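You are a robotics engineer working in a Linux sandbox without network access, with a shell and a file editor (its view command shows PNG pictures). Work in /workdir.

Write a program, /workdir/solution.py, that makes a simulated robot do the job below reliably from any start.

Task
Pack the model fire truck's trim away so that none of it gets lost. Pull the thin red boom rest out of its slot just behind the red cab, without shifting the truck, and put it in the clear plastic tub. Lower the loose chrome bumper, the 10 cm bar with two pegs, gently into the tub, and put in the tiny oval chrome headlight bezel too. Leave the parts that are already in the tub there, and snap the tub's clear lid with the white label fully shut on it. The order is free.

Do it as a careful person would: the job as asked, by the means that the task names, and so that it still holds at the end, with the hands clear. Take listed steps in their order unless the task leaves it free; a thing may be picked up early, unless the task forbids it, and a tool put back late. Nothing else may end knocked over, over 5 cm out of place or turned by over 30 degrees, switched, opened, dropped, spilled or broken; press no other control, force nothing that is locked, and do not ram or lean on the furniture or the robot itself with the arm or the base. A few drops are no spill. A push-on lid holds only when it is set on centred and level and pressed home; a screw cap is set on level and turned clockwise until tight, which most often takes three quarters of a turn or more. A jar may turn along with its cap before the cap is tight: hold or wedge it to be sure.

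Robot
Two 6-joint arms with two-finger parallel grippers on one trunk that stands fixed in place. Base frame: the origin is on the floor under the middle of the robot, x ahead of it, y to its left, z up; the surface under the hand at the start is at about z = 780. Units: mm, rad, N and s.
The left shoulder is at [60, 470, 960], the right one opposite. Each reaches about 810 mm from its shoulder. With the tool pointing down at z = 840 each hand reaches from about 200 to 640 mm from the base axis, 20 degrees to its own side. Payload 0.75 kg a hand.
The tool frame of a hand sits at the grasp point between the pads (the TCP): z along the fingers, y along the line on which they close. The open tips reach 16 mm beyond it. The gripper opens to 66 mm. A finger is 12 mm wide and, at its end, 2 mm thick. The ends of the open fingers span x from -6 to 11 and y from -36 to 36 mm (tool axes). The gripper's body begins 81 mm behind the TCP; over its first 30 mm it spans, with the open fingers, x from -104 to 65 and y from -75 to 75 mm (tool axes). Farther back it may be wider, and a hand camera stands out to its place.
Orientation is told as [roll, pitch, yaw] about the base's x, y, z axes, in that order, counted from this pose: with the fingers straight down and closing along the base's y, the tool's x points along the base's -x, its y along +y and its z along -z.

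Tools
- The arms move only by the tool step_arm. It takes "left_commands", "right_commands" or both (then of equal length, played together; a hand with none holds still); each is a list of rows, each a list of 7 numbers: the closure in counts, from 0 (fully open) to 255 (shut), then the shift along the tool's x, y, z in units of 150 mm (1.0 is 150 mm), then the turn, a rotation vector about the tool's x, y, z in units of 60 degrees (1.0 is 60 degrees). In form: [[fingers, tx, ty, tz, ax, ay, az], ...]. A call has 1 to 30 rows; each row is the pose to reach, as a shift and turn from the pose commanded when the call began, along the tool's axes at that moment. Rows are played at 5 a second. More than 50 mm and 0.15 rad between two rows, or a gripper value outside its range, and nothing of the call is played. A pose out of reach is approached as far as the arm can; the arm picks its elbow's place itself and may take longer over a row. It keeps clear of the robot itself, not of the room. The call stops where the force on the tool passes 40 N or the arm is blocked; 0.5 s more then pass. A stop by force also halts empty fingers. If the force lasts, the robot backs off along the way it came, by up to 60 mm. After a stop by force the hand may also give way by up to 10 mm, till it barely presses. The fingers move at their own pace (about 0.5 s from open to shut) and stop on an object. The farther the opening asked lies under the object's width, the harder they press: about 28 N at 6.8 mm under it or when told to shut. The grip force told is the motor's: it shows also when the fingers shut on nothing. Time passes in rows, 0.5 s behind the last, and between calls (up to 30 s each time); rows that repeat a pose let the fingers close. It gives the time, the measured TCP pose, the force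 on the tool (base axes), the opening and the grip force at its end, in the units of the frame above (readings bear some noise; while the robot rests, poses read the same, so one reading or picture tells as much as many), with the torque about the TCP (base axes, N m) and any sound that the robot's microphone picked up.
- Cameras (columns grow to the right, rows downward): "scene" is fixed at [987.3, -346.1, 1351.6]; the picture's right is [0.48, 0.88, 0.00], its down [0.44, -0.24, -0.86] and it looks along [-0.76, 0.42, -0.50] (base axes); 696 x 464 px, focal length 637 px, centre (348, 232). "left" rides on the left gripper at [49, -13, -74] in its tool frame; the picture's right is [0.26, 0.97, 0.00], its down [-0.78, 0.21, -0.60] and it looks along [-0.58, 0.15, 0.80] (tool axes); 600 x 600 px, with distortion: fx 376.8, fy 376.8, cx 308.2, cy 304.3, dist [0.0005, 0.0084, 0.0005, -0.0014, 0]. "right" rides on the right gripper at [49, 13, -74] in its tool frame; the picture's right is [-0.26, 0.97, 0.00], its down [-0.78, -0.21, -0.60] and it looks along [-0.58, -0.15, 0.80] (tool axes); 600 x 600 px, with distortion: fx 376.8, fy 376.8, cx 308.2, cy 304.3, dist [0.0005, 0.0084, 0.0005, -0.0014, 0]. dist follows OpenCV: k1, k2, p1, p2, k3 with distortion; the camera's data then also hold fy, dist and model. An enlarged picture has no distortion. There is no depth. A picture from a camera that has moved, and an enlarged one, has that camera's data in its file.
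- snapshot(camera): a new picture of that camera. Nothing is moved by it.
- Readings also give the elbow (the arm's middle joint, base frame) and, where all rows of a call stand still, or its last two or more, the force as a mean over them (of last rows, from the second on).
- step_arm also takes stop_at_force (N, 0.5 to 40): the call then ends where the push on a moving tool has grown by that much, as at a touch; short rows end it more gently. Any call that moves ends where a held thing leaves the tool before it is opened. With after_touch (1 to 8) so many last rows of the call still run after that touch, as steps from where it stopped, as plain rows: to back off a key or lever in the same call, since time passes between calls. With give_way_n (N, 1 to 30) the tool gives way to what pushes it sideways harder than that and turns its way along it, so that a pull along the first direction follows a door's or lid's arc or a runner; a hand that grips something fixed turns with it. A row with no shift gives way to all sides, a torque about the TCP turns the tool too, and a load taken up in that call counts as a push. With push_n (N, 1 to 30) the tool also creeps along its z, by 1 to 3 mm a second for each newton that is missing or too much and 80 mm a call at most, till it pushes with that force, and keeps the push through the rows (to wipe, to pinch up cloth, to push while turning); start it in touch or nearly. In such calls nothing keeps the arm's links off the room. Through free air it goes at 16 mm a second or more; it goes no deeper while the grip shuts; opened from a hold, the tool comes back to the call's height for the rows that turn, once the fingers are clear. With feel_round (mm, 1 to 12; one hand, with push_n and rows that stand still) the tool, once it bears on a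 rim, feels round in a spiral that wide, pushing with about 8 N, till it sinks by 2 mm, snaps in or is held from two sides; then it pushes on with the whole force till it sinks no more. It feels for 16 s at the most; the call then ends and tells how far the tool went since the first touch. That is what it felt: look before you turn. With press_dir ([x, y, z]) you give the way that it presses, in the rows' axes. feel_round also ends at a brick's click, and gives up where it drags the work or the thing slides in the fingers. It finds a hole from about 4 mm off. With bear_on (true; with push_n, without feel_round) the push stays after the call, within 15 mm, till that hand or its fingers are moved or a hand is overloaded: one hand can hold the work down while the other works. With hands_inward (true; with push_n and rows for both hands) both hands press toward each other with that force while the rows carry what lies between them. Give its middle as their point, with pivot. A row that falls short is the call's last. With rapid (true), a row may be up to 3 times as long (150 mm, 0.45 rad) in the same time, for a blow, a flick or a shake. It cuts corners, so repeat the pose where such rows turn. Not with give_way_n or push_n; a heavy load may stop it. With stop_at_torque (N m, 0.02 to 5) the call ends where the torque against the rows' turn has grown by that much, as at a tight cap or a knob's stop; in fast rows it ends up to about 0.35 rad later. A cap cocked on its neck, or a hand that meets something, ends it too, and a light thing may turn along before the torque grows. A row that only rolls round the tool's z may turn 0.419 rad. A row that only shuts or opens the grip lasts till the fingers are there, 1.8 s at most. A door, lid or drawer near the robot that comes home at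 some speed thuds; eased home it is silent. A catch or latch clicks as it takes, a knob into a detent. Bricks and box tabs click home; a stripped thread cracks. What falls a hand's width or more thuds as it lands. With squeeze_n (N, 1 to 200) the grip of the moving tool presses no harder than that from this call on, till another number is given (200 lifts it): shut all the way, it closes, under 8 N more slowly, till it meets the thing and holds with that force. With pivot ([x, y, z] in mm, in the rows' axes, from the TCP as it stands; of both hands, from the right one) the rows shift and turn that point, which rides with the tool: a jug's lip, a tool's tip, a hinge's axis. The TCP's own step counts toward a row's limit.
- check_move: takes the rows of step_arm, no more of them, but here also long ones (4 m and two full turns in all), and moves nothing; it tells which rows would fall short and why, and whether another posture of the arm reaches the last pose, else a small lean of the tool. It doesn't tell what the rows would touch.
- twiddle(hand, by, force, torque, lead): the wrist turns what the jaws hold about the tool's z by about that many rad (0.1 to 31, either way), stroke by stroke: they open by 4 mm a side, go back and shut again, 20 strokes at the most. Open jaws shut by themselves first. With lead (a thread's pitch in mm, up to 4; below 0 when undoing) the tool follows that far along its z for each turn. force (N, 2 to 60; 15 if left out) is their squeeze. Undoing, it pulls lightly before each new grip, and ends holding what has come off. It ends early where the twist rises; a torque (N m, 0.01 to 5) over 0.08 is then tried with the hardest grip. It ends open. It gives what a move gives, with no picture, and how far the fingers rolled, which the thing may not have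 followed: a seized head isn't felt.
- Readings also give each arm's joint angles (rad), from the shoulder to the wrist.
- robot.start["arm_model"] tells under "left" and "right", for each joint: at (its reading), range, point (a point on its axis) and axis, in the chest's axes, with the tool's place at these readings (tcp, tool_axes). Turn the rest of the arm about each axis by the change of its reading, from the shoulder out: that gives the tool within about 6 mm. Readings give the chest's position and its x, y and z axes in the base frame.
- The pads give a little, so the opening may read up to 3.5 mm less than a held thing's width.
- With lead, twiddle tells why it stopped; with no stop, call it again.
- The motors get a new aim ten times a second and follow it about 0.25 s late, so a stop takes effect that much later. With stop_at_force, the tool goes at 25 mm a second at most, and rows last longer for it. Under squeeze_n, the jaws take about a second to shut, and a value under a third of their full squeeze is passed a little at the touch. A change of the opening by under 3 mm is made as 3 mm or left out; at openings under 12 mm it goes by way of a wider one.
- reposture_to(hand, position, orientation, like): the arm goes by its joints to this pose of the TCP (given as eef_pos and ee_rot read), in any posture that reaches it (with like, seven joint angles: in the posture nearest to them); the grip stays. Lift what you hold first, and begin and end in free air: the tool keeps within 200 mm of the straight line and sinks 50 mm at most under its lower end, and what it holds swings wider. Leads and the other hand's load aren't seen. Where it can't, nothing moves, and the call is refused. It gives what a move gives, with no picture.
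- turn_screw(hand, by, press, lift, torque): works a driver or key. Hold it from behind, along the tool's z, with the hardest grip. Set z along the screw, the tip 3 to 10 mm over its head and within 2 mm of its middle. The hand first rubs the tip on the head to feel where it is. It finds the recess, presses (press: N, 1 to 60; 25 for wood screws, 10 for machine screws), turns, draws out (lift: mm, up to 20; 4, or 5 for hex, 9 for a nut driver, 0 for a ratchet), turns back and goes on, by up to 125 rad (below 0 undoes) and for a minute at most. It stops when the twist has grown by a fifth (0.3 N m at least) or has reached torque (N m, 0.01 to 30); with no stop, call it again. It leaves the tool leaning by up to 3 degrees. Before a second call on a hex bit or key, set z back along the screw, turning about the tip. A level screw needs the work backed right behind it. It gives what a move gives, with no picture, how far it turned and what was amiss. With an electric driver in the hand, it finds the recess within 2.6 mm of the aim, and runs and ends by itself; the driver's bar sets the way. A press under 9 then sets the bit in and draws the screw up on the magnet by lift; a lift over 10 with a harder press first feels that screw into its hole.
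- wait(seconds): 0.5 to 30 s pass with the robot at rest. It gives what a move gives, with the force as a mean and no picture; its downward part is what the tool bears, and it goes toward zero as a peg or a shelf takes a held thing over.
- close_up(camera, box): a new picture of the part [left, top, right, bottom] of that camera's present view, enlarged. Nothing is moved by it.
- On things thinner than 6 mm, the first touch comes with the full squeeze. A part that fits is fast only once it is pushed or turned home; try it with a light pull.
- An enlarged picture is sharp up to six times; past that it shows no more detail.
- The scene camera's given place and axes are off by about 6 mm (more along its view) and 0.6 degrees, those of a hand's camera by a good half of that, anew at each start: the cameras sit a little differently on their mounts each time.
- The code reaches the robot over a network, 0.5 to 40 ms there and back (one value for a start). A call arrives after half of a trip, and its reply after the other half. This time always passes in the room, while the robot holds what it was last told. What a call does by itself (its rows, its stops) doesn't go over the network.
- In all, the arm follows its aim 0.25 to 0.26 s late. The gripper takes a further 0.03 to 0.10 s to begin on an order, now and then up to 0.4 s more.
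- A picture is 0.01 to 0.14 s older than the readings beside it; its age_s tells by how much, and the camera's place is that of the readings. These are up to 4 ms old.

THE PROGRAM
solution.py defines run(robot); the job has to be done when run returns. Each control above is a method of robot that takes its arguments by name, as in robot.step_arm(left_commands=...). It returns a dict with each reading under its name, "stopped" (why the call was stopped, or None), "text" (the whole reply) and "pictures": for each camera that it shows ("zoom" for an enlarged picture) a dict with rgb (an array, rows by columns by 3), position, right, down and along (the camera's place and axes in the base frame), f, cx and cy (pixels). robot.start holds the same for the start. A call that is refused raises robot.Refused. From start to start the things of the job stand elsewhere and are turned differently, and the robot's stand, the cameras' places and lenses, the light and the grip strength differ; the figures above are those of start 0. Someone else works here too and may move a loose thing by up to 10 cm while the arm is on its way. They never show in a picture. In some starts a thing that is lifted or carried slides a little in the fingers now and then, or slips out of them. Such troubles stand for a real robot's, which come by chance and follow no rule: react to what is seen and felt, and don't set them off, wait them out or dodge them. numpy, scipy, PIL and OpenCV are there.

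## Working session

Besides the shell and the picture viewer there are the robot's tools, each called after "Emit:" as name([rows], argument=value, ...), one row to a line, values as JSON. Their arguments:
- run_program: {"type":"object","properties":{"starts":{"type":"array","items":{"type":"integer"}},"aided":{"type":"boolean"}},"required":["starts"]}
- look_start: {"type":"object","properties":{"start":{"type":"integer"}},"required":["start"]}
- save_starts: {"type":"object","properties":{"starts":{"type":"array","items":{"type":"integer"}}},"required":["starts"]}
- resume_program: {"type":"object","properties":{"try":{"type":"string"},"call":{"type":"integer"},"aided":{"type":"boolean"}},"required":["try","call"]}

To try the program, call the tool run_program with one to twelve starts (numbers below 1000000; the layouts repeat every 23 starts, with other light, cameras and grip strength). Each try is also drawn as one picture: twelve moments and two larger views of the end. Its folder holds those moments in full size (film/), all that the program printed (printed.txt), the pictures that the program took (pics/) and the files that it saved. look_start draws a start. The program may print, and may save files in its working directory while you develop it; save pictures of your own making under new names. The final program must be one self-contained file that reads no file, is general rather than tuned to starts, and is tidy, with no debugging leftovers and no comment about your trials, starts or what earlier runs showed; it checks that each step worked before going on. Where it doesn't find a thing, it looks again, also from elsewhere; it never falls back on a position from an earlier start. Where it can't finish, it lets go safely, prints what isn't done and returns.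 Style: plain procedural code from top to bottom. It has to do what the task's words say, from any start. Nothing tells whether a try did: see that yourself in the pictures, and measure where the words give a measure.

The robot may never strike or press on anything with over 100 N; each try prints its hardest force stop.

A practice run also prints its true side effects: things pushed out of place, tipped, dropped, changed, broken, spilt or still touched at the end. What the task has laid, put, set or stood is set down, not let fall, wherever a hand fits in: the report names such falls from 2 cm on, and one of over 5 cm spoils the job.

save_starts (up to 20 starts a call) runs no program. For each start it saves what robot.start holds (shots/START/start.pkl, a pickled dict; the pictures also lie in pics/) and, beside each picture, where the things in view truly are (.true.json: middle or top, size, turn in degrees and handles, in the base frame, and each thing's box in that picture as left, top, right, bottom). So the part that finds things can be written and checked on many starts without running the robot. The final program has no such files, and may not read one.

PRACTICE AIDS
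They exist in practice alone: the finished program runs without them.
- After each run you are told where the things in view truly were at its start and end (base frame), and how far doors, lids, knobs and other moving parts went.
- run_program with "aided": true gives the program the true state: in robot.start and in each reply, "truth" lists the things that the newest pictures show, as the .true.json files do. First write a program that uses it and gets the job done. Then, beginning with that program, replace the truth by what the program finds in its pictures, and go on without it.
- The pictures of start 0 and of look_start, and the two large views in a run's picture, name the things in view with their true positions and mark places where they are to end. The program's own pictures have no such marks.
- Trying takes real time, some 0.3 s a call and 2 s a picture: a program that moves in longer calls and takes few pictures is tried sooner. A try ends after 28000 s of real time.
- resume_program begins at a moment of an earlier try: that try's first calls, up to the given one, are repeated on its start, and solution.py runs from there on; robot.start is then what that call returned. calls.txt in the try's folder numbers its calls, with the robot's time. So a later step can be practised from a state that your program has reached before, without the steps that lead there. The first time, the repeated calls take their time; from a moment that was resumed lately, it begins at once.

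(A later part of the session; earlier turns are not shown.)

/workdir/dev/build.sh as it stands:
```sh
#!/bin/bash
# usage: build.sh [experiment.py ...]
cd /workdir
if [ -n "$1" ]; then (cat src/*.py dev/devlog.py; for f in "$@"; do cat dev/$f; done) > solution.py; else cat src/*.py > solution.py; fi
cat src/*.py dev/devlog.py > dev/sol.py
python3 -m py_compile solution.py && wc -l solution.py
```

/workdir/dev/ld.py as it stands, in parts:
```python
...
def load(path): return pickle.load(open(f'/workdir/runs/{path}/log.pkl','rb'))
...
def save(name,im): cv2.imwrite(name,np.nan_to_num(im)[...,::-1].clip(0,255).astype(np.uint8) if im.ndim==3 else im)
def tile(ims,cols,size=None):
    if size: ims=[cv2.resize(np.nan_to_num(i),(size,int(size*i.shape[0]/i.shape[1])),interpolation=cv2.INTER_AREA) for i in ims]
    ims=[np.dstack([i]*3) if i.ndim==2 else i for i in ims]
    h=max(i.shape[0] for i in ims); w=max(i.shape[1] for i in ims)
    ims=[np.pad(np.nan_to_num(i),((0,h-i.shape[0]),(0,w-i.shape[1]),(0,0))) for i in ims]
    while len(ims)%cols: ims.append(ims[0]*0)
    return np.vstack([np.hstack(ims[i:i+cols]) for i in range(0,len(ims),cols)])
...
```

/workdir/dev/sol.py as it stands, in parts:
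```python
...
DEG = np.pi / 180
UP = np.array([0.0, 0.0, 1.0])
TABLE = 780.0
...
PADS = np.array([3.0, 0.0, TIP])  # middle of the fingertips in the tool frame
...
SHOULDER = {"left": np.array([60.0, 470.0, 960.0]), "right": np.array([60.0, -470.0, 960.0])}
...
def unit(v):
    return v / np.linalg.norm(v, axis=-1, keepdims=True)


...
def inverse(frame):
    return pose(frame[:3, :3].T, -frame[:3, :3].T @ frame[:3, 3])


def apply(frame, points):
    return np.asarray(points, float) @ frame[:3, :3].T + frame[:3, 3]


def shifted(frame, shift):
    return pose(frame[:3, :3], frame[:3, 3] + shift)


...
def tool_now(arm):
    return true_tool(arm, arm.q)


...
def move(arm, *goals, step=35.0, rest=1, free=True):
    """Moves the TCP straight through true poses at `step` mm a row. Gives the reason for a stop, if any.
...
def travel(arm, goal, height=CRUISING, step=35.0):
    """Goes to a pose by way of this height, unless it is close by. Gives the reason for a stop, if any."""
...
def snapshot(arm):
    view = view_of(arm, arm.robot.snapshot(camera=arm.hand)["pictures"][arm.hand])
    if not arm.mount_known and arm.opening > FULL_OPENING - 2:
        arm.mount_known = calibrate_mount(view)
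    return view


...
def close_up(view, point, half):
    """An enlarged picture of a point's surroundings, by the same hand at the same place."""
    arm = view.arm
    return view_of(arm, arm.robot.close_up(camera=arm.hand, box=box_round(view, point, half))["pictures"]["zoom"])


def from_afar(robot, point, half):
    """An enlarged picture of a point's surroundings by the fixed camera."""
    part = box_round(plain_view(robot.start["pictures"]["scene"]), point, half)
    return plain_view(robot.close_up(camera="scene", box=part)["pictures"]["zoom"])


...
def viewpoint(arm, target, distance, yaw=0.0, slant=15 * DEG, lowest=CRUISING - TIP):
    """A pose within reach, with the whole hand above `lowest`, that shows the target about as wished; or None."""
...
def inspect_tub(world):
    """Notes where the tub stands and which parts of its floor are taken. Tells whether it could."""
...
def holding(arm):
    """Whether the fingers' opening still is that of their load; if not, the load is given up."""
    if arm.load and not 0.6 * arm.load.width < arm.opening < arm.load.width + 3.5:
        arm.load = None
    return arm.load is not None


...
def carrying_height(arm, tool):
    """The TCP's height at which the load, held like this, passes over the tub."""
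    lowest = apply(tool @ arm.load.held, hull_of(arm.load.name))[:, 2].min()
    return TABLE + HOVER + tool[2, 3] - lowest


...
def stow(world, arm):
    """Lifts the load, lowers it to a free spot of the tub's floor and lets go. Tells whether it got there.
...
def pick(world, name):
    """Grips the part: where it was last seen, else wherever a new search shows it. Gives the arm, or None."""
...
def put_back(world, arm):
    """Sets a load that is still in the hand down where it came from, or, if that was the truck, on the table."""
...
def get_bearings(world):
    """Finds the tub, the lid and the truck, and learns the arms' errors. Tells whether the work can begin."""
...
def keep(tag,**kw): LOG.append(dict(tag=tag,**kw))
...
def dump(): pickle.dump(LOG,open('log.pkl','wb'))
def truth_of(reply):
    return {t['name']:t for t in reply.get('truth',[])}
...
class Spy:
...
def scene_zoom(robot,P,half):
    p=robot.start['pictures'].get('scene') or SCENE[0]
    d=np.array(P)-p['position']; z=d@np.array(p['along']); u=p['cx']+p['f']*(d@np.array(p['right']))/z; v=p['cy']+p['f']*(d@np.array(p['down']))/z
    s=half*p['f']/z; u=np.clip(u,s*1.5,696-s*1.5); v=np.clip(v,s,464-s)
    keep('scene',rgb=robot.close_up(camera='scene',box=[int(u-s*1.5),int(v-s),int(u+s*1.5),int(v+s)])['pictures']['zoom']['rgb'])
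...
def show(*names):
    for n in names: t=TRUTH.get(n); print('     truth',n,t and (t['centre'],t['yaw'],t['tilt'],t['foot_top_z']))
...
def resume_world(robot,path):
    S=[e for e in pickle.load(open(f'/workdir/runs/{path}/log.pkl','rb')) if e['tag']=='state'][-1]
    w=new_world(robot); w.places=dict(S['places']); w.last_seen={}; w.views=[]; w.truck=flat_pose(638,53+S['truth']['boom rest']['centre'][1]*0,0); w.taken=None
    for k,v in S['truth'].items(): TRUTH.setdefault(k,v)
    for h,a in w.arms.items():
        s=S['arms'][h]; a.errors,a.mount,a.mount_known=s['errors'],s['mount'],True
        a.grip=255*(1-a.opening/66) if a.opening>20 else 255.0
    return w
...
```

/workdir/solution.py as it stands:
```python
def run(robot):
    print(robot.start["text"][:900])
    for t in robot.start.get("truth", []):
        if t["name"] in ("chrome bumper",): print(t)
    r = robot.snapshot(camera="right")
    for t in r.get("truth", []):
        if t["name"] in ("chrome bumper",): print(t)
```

Emit:
resume_program(try="039_start3000", call=60, aided=true)

```text
start 3000: the program ran to its end; ended at 116 s after 1 calls; force stops 0; side effects: bumper is still touched; picture: runs/040_start3000/film.png
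truly, at the start (base frame, mm): boom rest middle [638.0, -146.0, 854.0], turned -89.0 degrees; parts tub middle [392.0, -156.0, 805.0], turned 169.0 degrees; chrome bumper middle [384.0, 14.0, 792.0], turned -144.0 degrees; headlight bezel middle [285.0, 72.0, 782.0], turned 128.0 degrees; model extinguisher middle [395.0, -113.0, 785.0], turned 175.0 degrees; model extinguisher middle [416.0, -119.0, 785.0], turned 165.0 degrees; roof beacon middle [377.0, -168.0, 786.0], turned 165.0 degrees; roof beacon middle [408.0, -176.0, 786.0], turned 165.0 degrees; truck cab middle [637.0, -72.0, 841.0], turned -89.0 degrees; front left wheel middle [595.0, -96.0, 804.0], turned to -0.0 degrees (shut 0.0, open 360.0); tub lid middle [380.0, -350.0, 783.0], turned -90.0 degrees; model fire truck middle [640.0, -249.0, 824.0], turned -89.0 degrees
truly, at the end (base frame, mm): boom rest middle [638.0, -146.0, 854.0], turned -89.0 degrees; parts tub middle [392.0, -156.0, 805.0], turned 169.0 degrees; chrome bumper middle [390.0, -154.0, 858.0], turned 148.0 degrees; headlight bezel middle [285.0, 72.0, 782.0], turned 128.0 degrees; roof beacon middle [377.0, -168.0, 786.0], turned 165.0 degrees; roof beacon middle [408.0, -176.0, 786.0], turned 165.0 degrees; model extinguisher middle [395.0, -113.0, 785.0], turned 175.0 degrees; model extinguisher middle [416.0, -119.0, 785.0], turned 165.0 degrees; tub lid middle [380.0, -350.0, 783.0], turned -90.0 degrees; front left wheel middle [595.0, -96.0, 804.0], turned to -0.0 degrees (shut 0.0, open 360.0); model fire truck middle [640.0, -249.0, 824.0], turned -89.0 degrees; truck cab middle [637.0, -72.0, 841.0], turned -89.0 degrees; rear left wheel middle [608.0, -375.0, 804.0], turned to -0.0 degrees (shut 0.0, open 360.0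); clothes peg leg middle [579.0, 390.0, 790.0], turned to -0.0 degrees (shut 0.0, open 14.0); clothes peg middle [580.0, 385.0, 784.0], turned -79.0 degrees; ladder bracket middle [760.0, -174.0, 785.0], turned 129.0 degrees
truly, parts that move: front left wheel turns from 0 (shut) to 360 (open) degrees: -0 at the start, -0 to -0 on the way, -0 at the end; rear left wheel turns from 0 (shut) to 360 (open) degrees: -0 at the start, -0 to -0 on the way, -0 at the end; clothes peg leg turns from 0 (shut) to 14 (open) degrees: -0 at the start, -0 to -0 on the way, -0 at the end
time_s: 115.8
left_eef_pos: [333.6, 469.4, 1018.1]
left_ee_rot: [-0.019, 0.005, -0.007]
left_wrist_force: [-0.2, 0.3, -0.5]
left_moment: [-0.03, 0.01, 0.01]
left_grip_width: 66.0
left_grasp_force: 0.1
left_joint angles: [-0.012, -0.265, 0.0, 1.993, 0.019, 1.421, -0.023]
left_elbow: [39.1, 470.1, 1265.0]
right_eef_pos: [393.1, -155.2, 863.8]
right_ee_rot: [-0.068, -0.035, 0.77]
right_wrist_force: [13.4, 14.3, -3.3]
right_moment: [0.0, 0.14, -0.03]
right_grip_width: 2.7
right_grasp_force: 26.9
right_joint angles: [0.787, 0.459, 0.0, 1.597, -0.079, 1.054, 0.056]
right_elbow: [190.9, -338.0, 1203.1]
right joints allow a turn about the tool's z of: [2.967, -2.967]
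chest position: [-0.0, 0.0, 960.1]
chest axes: [[1.0, 0.0, 0.0], [0.0, 1.0, 0.0], [0.0, 0.0, 1.0]]
{'name': 'chrome bumper', 'centre': [390.0, -153.0, 858.0], 'size': [37.0, 96.0, 25.0], 'yaw': 148.0, 'tilt': 60, 'foot_top_z': [829.0, 887.0]}
{'name': 'chrome bumper', 'centre': [390.0, -154.0, 858.0], 'size': [37.0, 96.0, 25.0], 'yaw': 148.0, 'tilt': 60, 'foot_top_z': [829.0, 887.0]}
```

```bash
cd /workdir; ls runs/040_start3000/pics; cat > dev/exp_k.py <<'EOF'

def run(robot):
    robot=Spy(robot)
    w=resume_world(robot,'039_start3000')
    a=w.arms['right']; l=w.arms['left']
    keep('own',rgb=snapshot(a).rgb)
    P=apply(tool_now(a),PADS)
    keep('own',rgb=from_afar(robot,P,70).rgb)
    tool=viewpoint(l,P,230,-90*DEG,62*DEG,lowest=850)
    travel(l,tool); v=snapshot(l); keep('own',rgb=close_up(v,P,70).rgb)
    dump()
EOF
dev/build.sh exp_k.py
```

```text
078_right.json
078_right.png
1833 solution.py
```

Emit:
resume_program(try="039_start3000", call=60, aided=true)

```text
start 3000: the program crashed; ended at 116 s after 1 calls; force stops 0; side effects: bumper is still touched; picture: runs/041_start3000/film.png
truly, at the start (base frame, mm): boom rest middle [638.0, -146.0, 854.0], turned -89.0 degrees; parts tub middle [392.0, -156.0, 805.0], turned 169.0 degrees; chrome bumper middle [384.0, 14.0, 792.0], turned -144.0 degrees; headlight bezel middle [285.0, 72.0, 782.0], turned 128.0 degrees; model extinguisher middle [395.0, -113.0, 785.0], turned 175.0 degrees; model extinguisher middle [416.0, -119.0, 785.0], turned 165.0 degrees; roof beacon middle [377.0, -168.0, 786.0], turned 165.0 degrees; roof beacon middle [408.0, -176.0, 786.0], turned 165.0 degrees; truck cab middle [637.0, -72.0, 841.0], turned -89.0 degrees; front left wheel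 middle [595.0, -96.0, 804.0], turned to -0.0 degrees (shut 0.0, open 360.0); tub lid middle [380.0, -350.0, 783.0], turned -90.0 degrees; model fire truck middle [640.0, -249.0, 824.0], turned -89.0 degrees
truly, at the end (base frame, mm): boom rest middle [638.0, -146.0, 854.0], turned -89.0 degrees; parts tub middle [392.0, -156.0, 805.0], turned 169.0 degrees; chrome bumper middle [382.0, -144.0, 858.0], turned 133.0 degrees; headlight bezel middle [285.0, 72.0, 782.0], turned 128.0 degrees; roof beacon middle [377.0, -168.0, 786.0], turned 165.0 degrees; roof beacon middle [408.0, -176.0, 786.0], turned 165.0 degrees; model extinguisher middle [395.0, -113.0, 785.0], turned 175.0 degrees; tub lid middle [380.0, -350.0, 783.0], turned -90.0 degrees; front left wheel middle [595.0, -96.0, 804.0], turned to -0.0 degrees (shut 0.0, open 360.0); model fire truck middle [640.0, -249.0, 824.0], turned -89.0 degrees; truck cab middle [637.0, -72.0, 841.0], turned -89.0 degrees; clothes peg leg middle [520.0, 390.0, 790.0], turned to -0.0 degrees (shut 0.0, open 14.0); clothes peg middle [520.0, 385.0, 784.0], turned -95.0 degrees; rear left wheel middle [608.0, -375.0, 804.0], turned to -0.0 degrees (shut 0.0, open 360.0); clothes peg leg middle [550.0, 390.0, 790.0], turned to -0.0 degrees (shut 0.0, open 14.0); clothes peg middle [550.0, 385.0, 784.0], turned -87.0 degrees
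truly, parts that move: front left wheel turns from 0 (shut) to 360 (open) degrees: -0 at the start, -0 to -0 on the way, -0 at the end; clothes peg leg turns from 0 (shut) to 14 (open) degrees: -0 at the start, -0 to -0 on the way, -0 at the end; rear left wheel turns from 0 (shut) to 360 (open) degrees: -0 at the start, -0 to -0 on the way, -0 at the end; clothes peg leg turns from 0 (shut) to 14 (open) degrees: -0 at the start, -0 to -0 on the way, -0 at the end
Traceback (most recent call last):
  File "solution.py", line 1830, in run
    keep('own',rgb=from_afar(robot,P,70).rgb)
                   ~~~~~~~~~^^^^^^^^^^^^
  File "solution.py", line 662, in from_afar
    part = box_round(plain_view(robot.start["pictures"]["scene"]), point, half)
                                ~~~~~~~~~~~~~~~~~~~~~~~^^^^^^^^^
KeyError: 'scene'
```

```bash
cd /workdir/dev; python3 - <<'EOF'
from ld import *
L=load('041_start3000')
save('m1.png',tile([e['rgb'] for e in L if e['tag']=='own'],3,500))
EOF
```

```text
Traceback (most recent call last):
  File "<stdin>", line 2, in <module>
  File "/workdir/dev/ld.py", line 4, in load
    def load(path): return pickle.load(open(f'/workdir/runs/{path}/log.pkl','rb'))
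                                       ~~~~^^^^^^^^^^^^^^^^^^^^^^^^^^^^^^^^^^^^^^
FileNotFoundError: [Errno 2] No such file or directory: '/workdir/runs/041_start3000/log.pkl'
```

View /workdir/dev/m1.png

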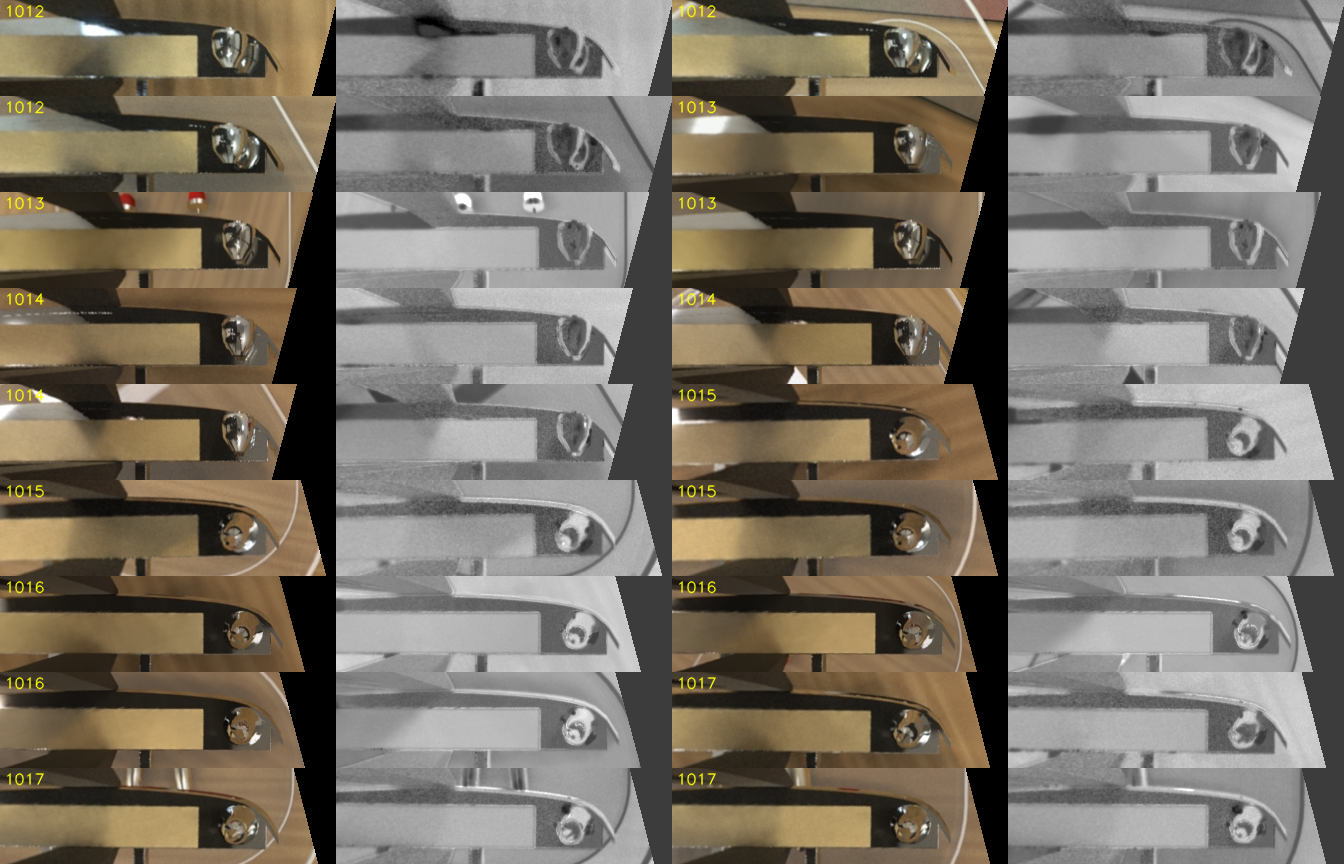

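```bash
cd /workdir; cat > dev/exp_k.py <<'EOF'

def run(robot):
    robot=Spy(robot)
    w=resume_world(robot,'039_start3000')
    a=w.arms['right']; l=w.arms['left']
    print('opening',a.opening); show('chrome bumper')
    keep('own',rgb=snapshot(a).rgb); show('chrome bumper')
    P=apply(tool_now(a),PADS); print(P)
    scene_zoom(robot,P,60)
    tool=viewpoint(l,P,230,-90*DEG,62*DEG,lowest=850)
    if tool is not None:
        travel(l,tool); v=snapshot(l); keep('own',rgb=close_up(v,P,70).rgb)
    dump()
EOF
dev/build.sh exp_k.py
```

```text
1835 solution.py
```

Emit:
resume_program(try="039_start3000", call=60, aided=true)

```text
start 3000: the program ran to its end; ended at 120 s after 5 calls; force stops 0; side effects: bumper is still touched; picture: runs/042_start3000/film.png
truly, at the start (base frame, mm): boom rest middle [638.0, -146.0, 854.0], turned -89.0 degrees; parts tub middle [392.0, -156.0, 805.0], turned 169.0 degrees; chrome bumper middle [384.0, 14.0, 792.0], turned -144.0 degrees; headlight bezel middle [285.0, 72.0, 782.0], turned 128.0 degrees; model extinguisher middle [395.0, -113.0, 785.0], turned 175.0 degrees; model extinguisher middle [416.0, -119.0, 785.0], turned 165.0 degrees; roof beacon middle [377.0, -168.0, 786.0], turned 165.0 degrees; roof beacon middle [408.0, -176.0, 786.0], turned 165.0 degrees; truck cab middle [637.0, -72.0, 841.0], turned -89.0 degrees; front left wheel middle [595.0, -96.0, 804.0], turned to -0.0 degrees (shut 0.0, open 360.0); tub lid middle [380.0, -350.0, 783.0], turned -90.0 degrees; model fire truck middle [640.0, -249.0, 824.0], turned -89.0 degrees
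truly, at the end (base frame, mm): boom rest middle [638.0, -146.0, 854.0], turned -89.0 degrees; parts tub middle [392.0, -156.0, 805.0], turned 169.0 degrees; chrome bumper middle [382.0, -145.0, 858.0], turned 132.0 degrees; headlight bezel middle [285.0, 72.0, 782.0], turned 128.0 degrees; roof beacon middle [377.0, -168.0, 786.0], turned 165.0 degrees; roof beacon middle [408.0, -176.0, 786.0], turned 165.0 degrees; model extinguisher middle [395.0, -113.0, 785.0], turned 175.0 degrees; model extinguisher middle [416.0, -119.0, 785.0], turned 165.0 degrees; tub lid middle [380.0, -350.0, 783.0], turned -90.0 degrees; front left wheel middle [595.0, -96.0, 804.0], turned to -0.0 degrees (shut 0.0, open 360.0); model fire truck middle [640.0, -249.0, 824.0], turned -89.0 degrees; truck cab middle [637.0, -72.0, 841.0], turned -89.0 degrees; rear left wheel middle [608.0, -375.0, 804.0], turned to -0.0 degrees (shut 0.0, open 360.0); ladder bracket middle [760.0, -174.0, 785.0], turned 129.0 degrees; mirror head middle [752.0, -70.0, 785.0], turned -90.0 degrees; ladder bracket middle [762.0, -211.0, 785.0], turned -98.0 degrees
truly, parts that move: front left wheel turns from 0 (shut) to 360 (open) degrees: -0 at the start, -0 to -0 on the way, -0 at the end; clothes peg leg turns from 0 (shut) to 14 (open) degrees: -0 at the start, -0 to -0 on the way, -0 at the end; rear left wheel turns from 0 (shut) to 360 (open) degrees: -0 at the start, -0 to -0 on the way, -0 at the end; clothes peg leg turns from 0 (shut) to 14 (open) degrees: -0 at the start, -0 to -0 on the way, -0 at the end
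opening 13.8
     truth chrome bumper ([382.0, -144.0, 858.0], 133.0, 3, [843.0, 873.0])
     truth chrome bumper ([382.0, -144.0, 858.0], 133.0, 3, [843.0, 872.0])
[ 395.7 -151.8  847.8]
```

```bash
cd /workdir/dev; python3 - <<'EOF'
from ld import *
L=load('042_start3000')
save('m2.png',tile([e['rgb'] for e in L if e['tag'] in('own','scene')],3,500))
EOF
```

```text
(no output)
```

View /workdir/dev/m2.png

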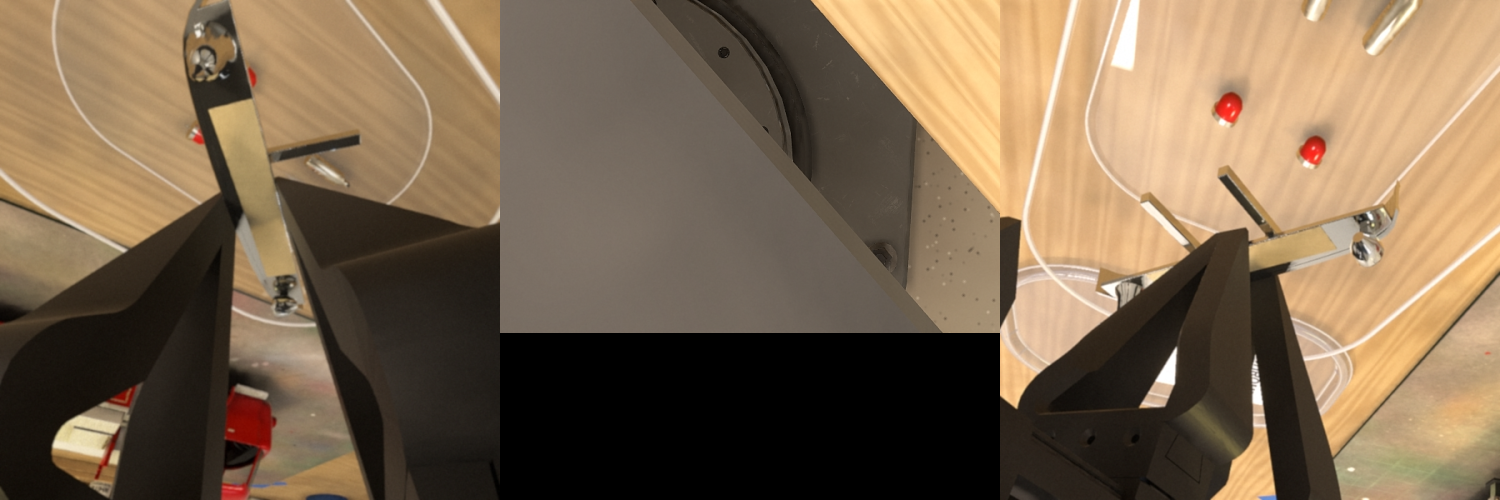

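```bash
cd /workdir; cat > dev/carry.py <<'EOF'

NAMES={'bumper':'chrome bumper','bezel':'headlight bezel','boom rest':'boom rest'}
DEPTHS={'a':2.0,'b':0.0}
_lift2=lift_clear
DONE=set()
def lift_clear(world,arm):
    r=_lift2(world,arm)
    if r and arm.load.name not in DONE:
        name=arm.load.name; DONE.add(name)
        now=tool_now(arm); a=shifted(now,max(carrying_height(arm,now)-now[2,3],0)*UP)
        away=unit((a[:3,3]-world.places['tub'][:3,3])*(1,1,0)); b=shifted(a,np.array([-40,np.sign(SHOULDER[arm.hand][1])*90,0]))
        if name=='boom rest': a=shifted(a,(-30,np.sign(SHOULDER[arm.hand][1])*120,0)); b=shifted(a,(-60,np.sign(SHOULDER[arm.hand][1])*70,0))
        last=None; o=[]
        for k in range(14):
            move(arm,(a,b)[k%2],step=20,rest=2)
            t=truth_of(arm.robot.snapshot(camera=arm.hand)).get(NAMES[name])
            if t is None: o.append('?%.1f'%arm.opening)
            else:
                rel=np.r_[apply(inverse(tool_now(arm)),t['centre']),t['tilt'],arm.opening]
                if last is None or np.abs(rel-last).max()>2.2: o.append('%d:%s'%(k,np.round(rel).astype(int))); last=rel
            if arm.opening<1: break
        print(name,' '.join(o))
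        move(arm,a,step=20)
        return holding(arm)
    return r
def do_job(world,undone):
    if not get_bearings(world): return
    for name in ("bumper","boom rest","bezel"):
        world.last_seen=None
        arm=pick(world,name)
        if arm:
            stow(world,arm)
            if arm.opening<12 and arm.opening>1: move(arm,shifted(tool_now(arm),(TABLE+40-tool_now(arm)[2,3])*UP))
            put_back(world,arm); inspect_tub(world)
EOF
dev/build.sh trace.py carry.py
```

```text
1923 solution.py
```

Emit:
run_program(starts=[3000,3001,3004,1003,1011], aided=true)

```text
start 3000: the program ran to its end; ended at 381 s after 240 calls; force stops 0; side effects: none; picture: runs/043_start3000/film.png
truly, at the start (base frame, mm): boom rest middle [638.0, -146.0, 854.0], turned -89.0 degrees; parts tub middle [392.0, -156.0, 805.0], turned 169.0 degrees; chrome bumper middle [384.0, 14.0, 792.0], turned -144.0 degrees; headlight bezel middle [285.0, 72.0, 782.0], turned 128.0 degrees; model extinguisher middle [395.0, -113.0, 785.0], turned 175.0 degrees; model extinguisher middle [416.0, -119.0, 785.0], turned 165.0 degrees; roof beacon middle [377.0, -168.0, 786.0], turned 165.0 degrees; roof beacon middle [408.0, -176.0, 786.0], turned 165.0 degrees; truck cab middle [637.0, -72.0, 841.0], turned -89.0 degrees; front left wheel middle [595.0, -96.0, 804.0], turned to -0.0 degrees (shut 0.0, open 360.0); tub lid middle [380.0, -350.0, 783.0], turned -90.0 degrees; model fire truck middle [640.0, -249.0, 824.0], turned -89.0 degrees
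truly, at the end (base frame, mm): boom rest middle [367.0, -133.0, 783.0], turned -2.0 degrees; parts tub middle [396.0, -154.0, 805.0], turned 169.0 degrees; chrome bumper middle [385.0, -207.0, 794.0], turned -102.0 degrees; headlight bezel middle [414.0, -149.0, 783.0], turned 80.0 degrees; tub lid middle [380.0, -350.0, 783.0], turned -90.0 degrees; rear left wheel middle [608.0, -372.0, 804.0], turned to -4.3 degrees (shut 0.0, open 360.0); roof beacon middle [410.0, -174.0, 786.0], turned 166.0 degrees; roof beacon middle [379.0, -166.0, 786.0], turned 169.0 degrees; wax tin middle [555.0, -680.0, 787.0], turned -90.0 degrees; model extinguisher middle [418.0, -117.0, 785.0], turned 165.0 degrees; model extinguisher middle [397.0, -112.0, 785.0], turned 175.0 degrees
truly, parts that move: front left wheel turns from 0 (shut) to 360 (open) degrees: -0 at the start, -6.9 to -0 on the way, -6.9 at the end; rear left wheel turns from 0 (shut) to 360 (open) degrees: -0 at the start, -4.3 to -0 on the way, -4.3 at the end; clothes peg leg turns from 0 (shut) to 14 (open) degrees: -0 at the start, -0 to -0 on the way, -0 at the end; clothes peg leg turns from 0 (shut) to 14 (open) degrees: -0 at the start, -0 to -0 on the way, -0 at the end; clothes peg leg turns from 0 (shut) to 14 (open) degrees: -0 at the start, -0 to -0 on the way, -0 at the end; clothes peg leg turns from 0 (shut) to 14 (open) degrees: -0 at the start, -0 to -0 on the way, -0 at the end
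bumper 0:[ 0 15  5  1 14]
boom rest 0:[ 3  0 27  2  2] 9:[-1  0 29  4  2]
bezel 0:[ 3  3 15  1  7]
Not done: bumper, boom rest, bezel, lid

start 3001: the program ran to its end; ended at 353 s after 234 calls; force stops 0; side effects: boom rest was dropped, not set down; boom rest was let fall 9 cm into its place; picture: runs/043_start3001/film.png
truly, at the start (base frame, mm): boom rest middle [638.0, 54.0, 854.0], turned -89.0 degrees; parts tub middle [390.0, 31.0, 805.0], turned -11.0 degrees; chrome bumper middle [393.0, 240.0, 792.0], turned -103.0 degrees; headlight bezel middle [320.0, 298.0, 782.0], turned 36.0 degrees; tub lid middle [380.0, -150.0, 783.0], turned -90.0 degrees; model extinguisher middle [366.0, -7.0, 785.0], turned -15.0 degrees; model extinguisher middle [387.0, -12.0, 785.0], turned -5.0 degrees; roof beacon middle [374.0, 51.0, 786.0], turned -15.0 degrees; roof beacon middle [405.0, 43.0, 786.0], turned -15.0 degrees; rear left wheel middle [608.0, -175.0, 804.0], turned to -0.0 degrees (shut 0.0, open 360.0); model fire truck middle [640.0, -49.0, 824.0], turned -89.0 degrees; front left wheel middle [595.0, 104.0, 804.0], turned to -0.0 degrees (shut 0.0, open 360.0); truck cab middle [637.0, 128.0, 841.0], turned -89.0 degrees; front right wheel middle [679.0, 106.0, 804.0], turned to -0.0 degrees (shut 0.0, open 360.0)
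truly, at the end (base frame, mm): boom rest middle [401.0, 219.0, 782.0], turned -109.0 degrees; parts tub middle [390.0, 32.0, 805.0], turned -11.0 degrees; chrome bumper middle [396.0, 68.0, 794.0], turned -70.0 degrees; headlight bezel middle [420.0, 4.0, 783.0], turned -11.0 degrees; wax tin middle [555.0, -480.0, 787.0], turned -90.0 degrees; cement brush middle [545.0, -661.0, 783.0], turned -92.0 degrees; dusting brush middle [507.0, -684.0, 785.0], turned -89.0 degrees; wide paint brush middle [580.0, -662.0, 784.0], turned -86.0 degrees; tub lid middle [380.0, -150.0, 783.0], turned -90.0 degrees; fine paint brush middle [612.0, -661.0, 783.0], turned -89.0 degrees; mixing cup middle [670.0, -570.0, 801.0], turned -90.0 degrees
truly, parts that move: rear left wheel turns from 0 (shut) to 360 (open) degrees: -0 at the start, -5.6 to -0 on the way, -5.6 at the end; front left wheel turns from 0 (shut) to 360 (open) degrees: -0 at the start, -5.6 to 1.8 on the way, -5.6 at the end; front right wheel turns from 0 (shut) to 360 (open) degrees: -0 at the start, -5.6 to 1.8 on the way, -5.6 at the end; clothes peg leg turns from 0 (shut) to 14 (open) degrees: -0 at the start, -0 to -0 on the way, -0 at the end; clothes peg leg turns from 0 (shut) to 14 (open) degrees: -0 at the start, -0 to -0 on the way, -0 at the end; clothes peg leg turns from 0 (shut) to 14 (open) degrees: -0 at the start, -0 to -0 on the way, -0 at the end; clothes peg leg turns from 0 (shut) to 14 (open) degrees: -0 at the start, -0 to -0 on the way, -0 at the end
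bumper 0:[ 0 -9  7  0 14]
boom rest 0:[ 7 -2 36  3  2] 7:[ 2 -1 38  8  2]
bezel 0:[ 1 -1 14  1  7]
Not done: bumper, boom rest, bezel, lid
 159   251s     !! stopped stopped in row 5 (left hand): the held thing left the tool; the commanded pose is now the measured one ['heard: thud']

start 3004: the program ran to its end; ended at 364 s after 229 calls; force stops 0; side effects: bumper was dropped, not set down; chrome bumper was let fall 6 cm into its place; picture: runs/043_start3004/film.png
truly, at the start (base frame, mm): boom rest middle [638.0, 53.0, 854.0], turned -89.0 degrees; parts tub middle [372.0, 47.0, 805.0], turned -140.0 degrees; chrome bumper middle [450.0, 289.0, 792.0], turned -30.0 degrees; headlight bezel middle [300.0, 299.0, 782.0], turned 7.0 degrees; roof beacon middle [372.0, 28.0, 786.0], turned -144.0 degrees; tub lid middle [380.0, -150.0, 783.0], turned -90.0 degrees; roof beacon middle [398.0, 47.0, 786.0], turned -144.0 degrees; model extinguisher middle [340.0, 76.0, 785.0], turned -134.0 degrees; model extinguisher middle [358.0, 89.0, 785.0], turned -144.0 degrees; model fire truck middle [640.0, -49.0, 824.0], turned -89.0 degrees; rear left wheel middle [608.0, -175.0, 804.0], turned to -0.0 degrees (shut 0.0, open 360.0); front left wheel middle [595.0, 104.0, 804.0], turned to -0.0 degrees (shut 0.0, open 360.0); truck cab middle [637.0, 128.0, 841.0], turned -89.0 degrees; magnifier head middle [652.0, 268.0, 1254.0], turned to -0.0 degrees (shut -15.0, open 60.0)
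truly, at the end (base frame, mm): boom rest middle [411.0, -1.0, 795.0], turned 147.0 degrees; parts tub middle [372.0, 47.0, 805.0], turned -140.0 degrees; chrome bumper middle [395.0, 389.0, 792.0], turned -37.0 degrees; headlight bezel middle [335.0, 42.0, 783.0], turned 41.0 degrees; wax tin middle [555.0, -480.0, 787.0], turned -90.0 degrees; cement brush middle [545.0, -661.0, 783.0], turned -92.0 degrees; dusting brush middle [507.0, -684.0, 785.0], turned -89.0 degrees; wide paint brush middle [580.0, -662.0, 784.0], turned -86.0 degrees; tub lid middle [380.0, -150.0, 783.0], turned -90.0 degrees; fine paint brush middle [612.0, -661.0, 783.0], turned -89.0 degrees; mixing cup middle [670.0, -570.0, 801.0], turned -90.0 degrees; model extinguisher middle [358.0, 89.0, 785.0], turned -143.0 degrees; magnifier head middle [652.0, 268.0, 1254.0], turned to -0.0 degrees (shut -15.0, open 60.0)
truly, parts that move: rear left wheel turns from 0 (shut) to 360 (open) degrees: -0 at the start, -5.6 to -0 on the way, -5.6 at the end; front left wheel turns from 0 (shut) to 360 (open) degrees: -0 at the start, -5.6 to -0 on the way, -5.6 at the end; magnifier head turns from -15 (shut) to 60 (open) degrees: -0 at the start, -0 to -0 on the way, -0 at the end; clothes peg leg turns from 0 (shut) to 14 (open) degrees: -0 at the start, -0 to -0 on the way, -0 at the end; clothes peg leg turns from 0 (shut) to 14 (open) degrees: -0 at the start, -0 to -0 on the way, -0 at the end; clothes peg leg turns from 0 (shut) to 14 (open) degrees: -0 at the start, -0 to -0 on the way, -0 at the end
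bumper 0:[-4 10  6  0 14] 7:[-3 10  7  3 14] 9:[-14  37  74   0   0]
boom rest 0:[ 5  3 30  1  2]
bezel 0:[10 -2 13  1  7]
Not done: bumper, boom rest, bezel, lid
  87   156s     !! stopped stopped in row 5 (left hand): the held thing left the tool; the commanded pose is now the measured one []

start 1003: the program ran to its end; ended at 403 s after 257 calls; force stops 0; side effects: bumper was dropped, not set down; chrome bumper was let fall 6 cm into its place; picture: runs/043_start1003/film.png
truly, at the start (base frame, mm): boom rest middle [638.0, 53.0, 854.0], turned -89.0 degrees; parts tub middle [372.0, 47.0, 805.0], turned -140.0 degrees; chrome bumper middle [450.0, 289.0, 792.0], turned -30.0 degrees; headlight bezel middle [300.0, 299.0, 782.0], turned 7.0 degrees; magnifier head middle [652.0, 268.0, 1254.0], turned to -0.0 degrees (shut -15.0, open 60.0); tub lid middle [380.0, -150.0, 783.0], turned -90.0 degrees; roof beacon middle [372.0, 28.0, 786.0], turned -144.0 degrees; model extinguisher middle [340.0, 76.0, 785.0], turned -134.0 degrees; truck cab middle [637.0, 128.0, 841.0], turned -89.0 degrees; model extinguisher middle [358.0, 89.0, 785.0], turned -144.0 degrees; front left wheel middle [595.0, 104.0, 804.0], turned to -0.0 degrees (shut 0.0, open 360.0); clothes peg leg middle [521.0, 590.0, 790.0], turned to -0.0 degrees (shut 0.0, open 14.0); clothes peg middle [520.0, 585.0, 784.0], turned -95.0 degrees; clothes peg leg middle [550.0, 590.0, 790.0], turned to -0.0 degrees (shut 0.0, open 14.0); clothes peg middle [550.0, 585.0, 784.0], turned -87.0 degrees
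truly, at the end (base frame, mm): boom rest middle [340.0, 32.0, 783.0], turned -177.0 degrees; parts tub middle [374.0, 39.0, 805.0], turned -137.0 degrees; chrome bumper middle [392.0, 13.0, 794.0], turned 152.0 degrees; headlight bezel middle [379.0, 56.0, 783.0], turned -47.0 degrees; wax tin middle [555.0, -480.0, 787.0], turned -90.0 degrees; cement brush middle [545.0, -661.0, 783.0], turned -92.0 degrees; dusting brush middle [507.0, -684.0, 785.0], turned -89.0 degrees; wide paint brush middle [580.0, -662.0, 784.0], turned -86.0 degrees; tub lid middle [380.0, -150.0, 783.0], turned -90.0 degrees; fine paint brush middle [612.0, -661.0, 783.0], turned -89.0 degrees; mixing cup middle [670.0, -570.0, 801.0], turned -90.0 degrees; magnifier head middle [652.0, 268.0, 1254.0], turned to -0.0 degrees (shut -15.0, open 60.0)
truly, parts that move: magnifier head turns from -15 (shut) to 60 (open) degrees: -0 at the start, -0 to -0 on the way, -0 at the end; front left wheel turns from 0 (shut) to 360 (open) degrees: -0 at the start, -0.2 to 5.6 on the way, -0.2 at the end; clothes peg leg turns from 0 (shut) to 14 (open) degrees: -0 at the start, -0 to -0 on the way, -0 at the end; clothes peg leg turns from 0 (shut) to 14 (open) degrees: -0 at the start, -0 to -0 on the way, -0 at the end; clothes peg leg turns from 0 (shut) to 14 (open) degrees: -0 at the start, -0 to -0 on the way, -0 at the end; rear left wheel turns from 0 (shut) to 360 (open) degrees: -0 at the start, -0.2 to -0 on the way, -0.2 at the end; clothes peg leg turns from 0 (shut) to 14 (open) degrees: -0 at the start, -0 to -0 on the way, -0 at the end
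bumper 0:[-3 11  6  1 14]
boom rest 0:[ 1  4 29  1  2]
bezel 0:[ 9 -2 12  1  7]
Not done: bumper, boom rest, bezel, lid
 116   198s     !! stopped stopped in row 12 (left hand): the held thing left the tool; the commanded pose is now the measured one []

start 1011: the program ran to its end; ended at 406 s after 265 calls; force stops 0; side effects: none; picture: runs/043_start1011/film.png
truly, at the start (base frame, mm): boom rest middle [638.0, 53.0, 854.0], turned -89.0 degrees; parts tub middle [393.0, 28.0, 805.0], turned -101.0 degrees; chrome bumper middle [443.0, 263.0, 792.0], turned 13.0 degrees; headlight bezel middle [364.0, 278.0, 782.0], turned 102.0 degrees; tub lid middle [380.0, -150.0, 783.0], turned -90.0 degrees; model extinguisher middle [350.0, 31.0, 785.0], turned -95.0 degrees; roof beacon middle [405.0, 13.0, 786.0], turned -105.0 degrees; model extinguisher middle [356.0, 52.0, 785.0], turned -105.0 degrees; roof beacon middle [413.0, 44.0, 786.0], turned -105.0 degrees; truck cab middle [637.0, 128.0, 841.0], turned -89.0 degrees; rear left wheel middle [608.0, -175.0, 804.0], turned to -0.0 degrees (shut 0.0, open 360.0); model fire truck middle [640.0, -49.0, 824.0], turned -89.0 degrees; front right wheel middle [679.0, 106.0, 804.0], turned to -0.0 degrees (shut 0.0, open 360.0); rear right wheel middle [677.0, -173.0, 804.0], turned to -0.0 degrees (shut 0.0, open 360.0); clothes peg leg middle [521.0, 590.0, 790.0], turned to -0.0 degrees (shut 0.0, open 14.0); clothes peg middle [520.0, 585.0, 784.0], turned -95.0 degrees
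truly, at the end (base frame, mm): boom rest middle [374.0, -4.0, 783.0], turned -133.0 degrees; parts tub middle [394.0, 25.0, 805.0], turned -101.0 degrees; chrome bumper middle [437.0, 15.0, 794.0], turned -177.0 degrees; headlight bezel middle [390.0, 48.0, 783.0], turned 169.0 degrees; wax tin middle [555.0, -480.0, 787.0], turned -90.0 degrees; cement brush middle [545.0, -661.0, 783.0], turned -92.0 degrees; dusting brush middle [507.0, -684.0, 785.0], turned -89.0 degrees; wide paint brush middle [580.0, -662.0, 784.0], turned -86.0 degrees; tub lid middle [380.0, -150.0, 783.0], turned -90.0 degrees; fine paint brush middle [612.0, -661.0, 783.0], turned -89.0 degrees; mixing cup middle [670.0, -570.0, 801.0], turned -90.0 degrees
truly, parts that move: rear left wheel turns from 0 (shut) to 360 (open) degrees: -0 at the start, -5.6 to -0 on the way, -5.6 at the end; front right wheel turns from 0 (shut) to 360 (open) degrees: -0 at the start, -5.6 to 1.4 on the way, -5.6 at the end; rear right wheel turns from 0 (shut) to 360 (open) degrees: -0 at the start, -5.6 to -0 on the way, -5.6 at the end; clothes peg leg turns from 0 (shut) to 14 (open) degrees: -0 at the start, -0 to -0 on the way, -0 at the end; clothes peg leg turns from 0 (shut) to 14 (open) degrees: -0 at the start, -0 to -0 on the way, -0 at the end; clothes peg leg turns from 0 (shut) to 14 (open) degrees: -0 at the start, -0 to -0 on the way, -0 at the end; clothes peg leg turns from 0 (shut) to 14 (open) degrees: -0 at the start, -0 to -0 on the way, -0 at the end; front left wheel turns from 0 (shut) to 360 (open) degrees: -0 at the start, -5.6 to 1.4 on the way, -5.6 at the end
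bumper 0:[-2 11  6  1 14] 5:[-2 13  6  0 14]
boom rest 0:[ 7  9 33  0  3]
bezel 0:[-4  1 13  0  7]
Not done: bumper, boom rest, bezel, lid
```

```bash
cd /workdir; for d in runs/039_* runs/038_*; do echo -n "$(basename $d) "; grep -oE "inspect_tub  -> True \('[^']*', [0-9]+" $d/trace.txt | awk '{printf "%s ", $NF}'; echo; done; grep -h "bear_down" runs/039_*/trace.txt | grep -oE "open [0-9.]+" | sort | uniq -c; grep -hE " take (left|right) (boom|bezel|lid|bumper)" runs/039_*/trace.txt runs/037_*/trace.txt | sed -E 's/.* take \w+ ([a-z]+) .*open ([0-9.]+).*/\1 \2/' | sort | uniq -c | awk '{printf "%s:%s x%s, ",$2,$3,$1}'; echo; grep -B3 -A14 "left the tool" runs/043_start1003/trace.txt | cut -c1-160
```

```text
039_start3000 901 2591 3607 3816 
039_start3001 929 3591 4606 4773 
039_start3002 898 3388 4463 4677 
039_start3003 964 3502 4587 4745 
039_start3004 880 3445 4574 4746 
039_start3005 966 3332 4442 4581 
039_start3006 1063 3520 4705 4888 
039_start3007 993 3801 4890 4996 
039_start3008 1026 3540 4590 4703 
039_start3009 1051 3431 4556 4749 
039_start3010 972 3540 4595 4796 
039_start3011 804 3503 4578 4756 
038_start2000 1001 2996 3018 2997 
038_start2001 969 3530 3530 
038_start2002 938 3443 3474 
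038_start2003 971 2649 2656 2686 
038_start2004 969 985 955 3523 3531 3582 
038_start2005 1024 1028 1028 1038 3655 3631 
038_start2006 1036 3522 3527 
038_start2007 970 3606 3571 3571 
     86 open 0.0
bezel:6.0 x1, bezel:6.6 x5, bezel:6.7 x6, bezel:6.8 x6, boom:1.9 x1, boom:2.0 x1, boom:2.2 x1, boom:2.3 x2, boom:2.4 x2, boom:2.5 x3, boom:2.6 x6, boom:2.7 x2, bumper:13.8 x1, bumper:13.9 x1, bumper:14.0 x2, bumper:14.1 x2, bumper:14.2 x8, bumper:14.3 x4, lid:7.5 x3, lid:7.6 x11, lid:7.7 x3, lid:7.8 x6, 
 113   185s       TRUTH chrome bumper [396.0, 362.0, 857.0] -32.0 0
 113   185s   tub_off_from_afar  -> [-10.5  -0.3   0.1] 
 113   185s  tub_in_place  -> True 
 116   198s     !! stopped stopped in row 12 (left hand): the held thing left the tool; the commanded pose is now the measured one []
 117   199s stow  left -> False 
 120   206s      TRUTH chrome bumper [388.0, 21.0, 794.0] 149.0 0
 120   206s   refit_ring  view tub -> True <377.8 49.8 779.8 y130.2 t0.0>
 120   206s  find_ring  left tub -> view 
 126   216s  tub_off_from_afar  -> [-10.3  -0.2   0.2] 
 126   216s inspect_tub  -> True ('[-10.3  -0.2   0.2]', 3466, None)
 131   228s    match_closely view boom rest in its slot <642.7 57.5 780.0 y0.0 t0.0> -> (0.85 <642.7 58.0 780.0 y2.2 t0.0>) 
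 131   228s   confirm  view boom rest in its slot [642.7  58.5 780. ] (90 130) arr -> <642.7 58.0 780.0 y2.2 t0.0> 
 137   236s   arrive left <615.4 57.0 871.7 y2.2 t47.0> [ 0.6  0.  -0.8] -> True off [-0.3  0.9 -0.7] F [-21.  21.   2.]
 138   238s   take left boom rest <642.6 59.5 849.8 y2.2 t90.0> 3.00 -> True tip [630.8  56.5 864.1] open 2.1 F [-21.  21.   2.]
 138   238s  grip_in_slot  -> left 
 138   238s pick  boom rest -> left 
 140   246s  lift_clear  left -> True 
 142   248s     TRUTH boom rest [508.0, 171.0, 892.0] -89.0 1
```

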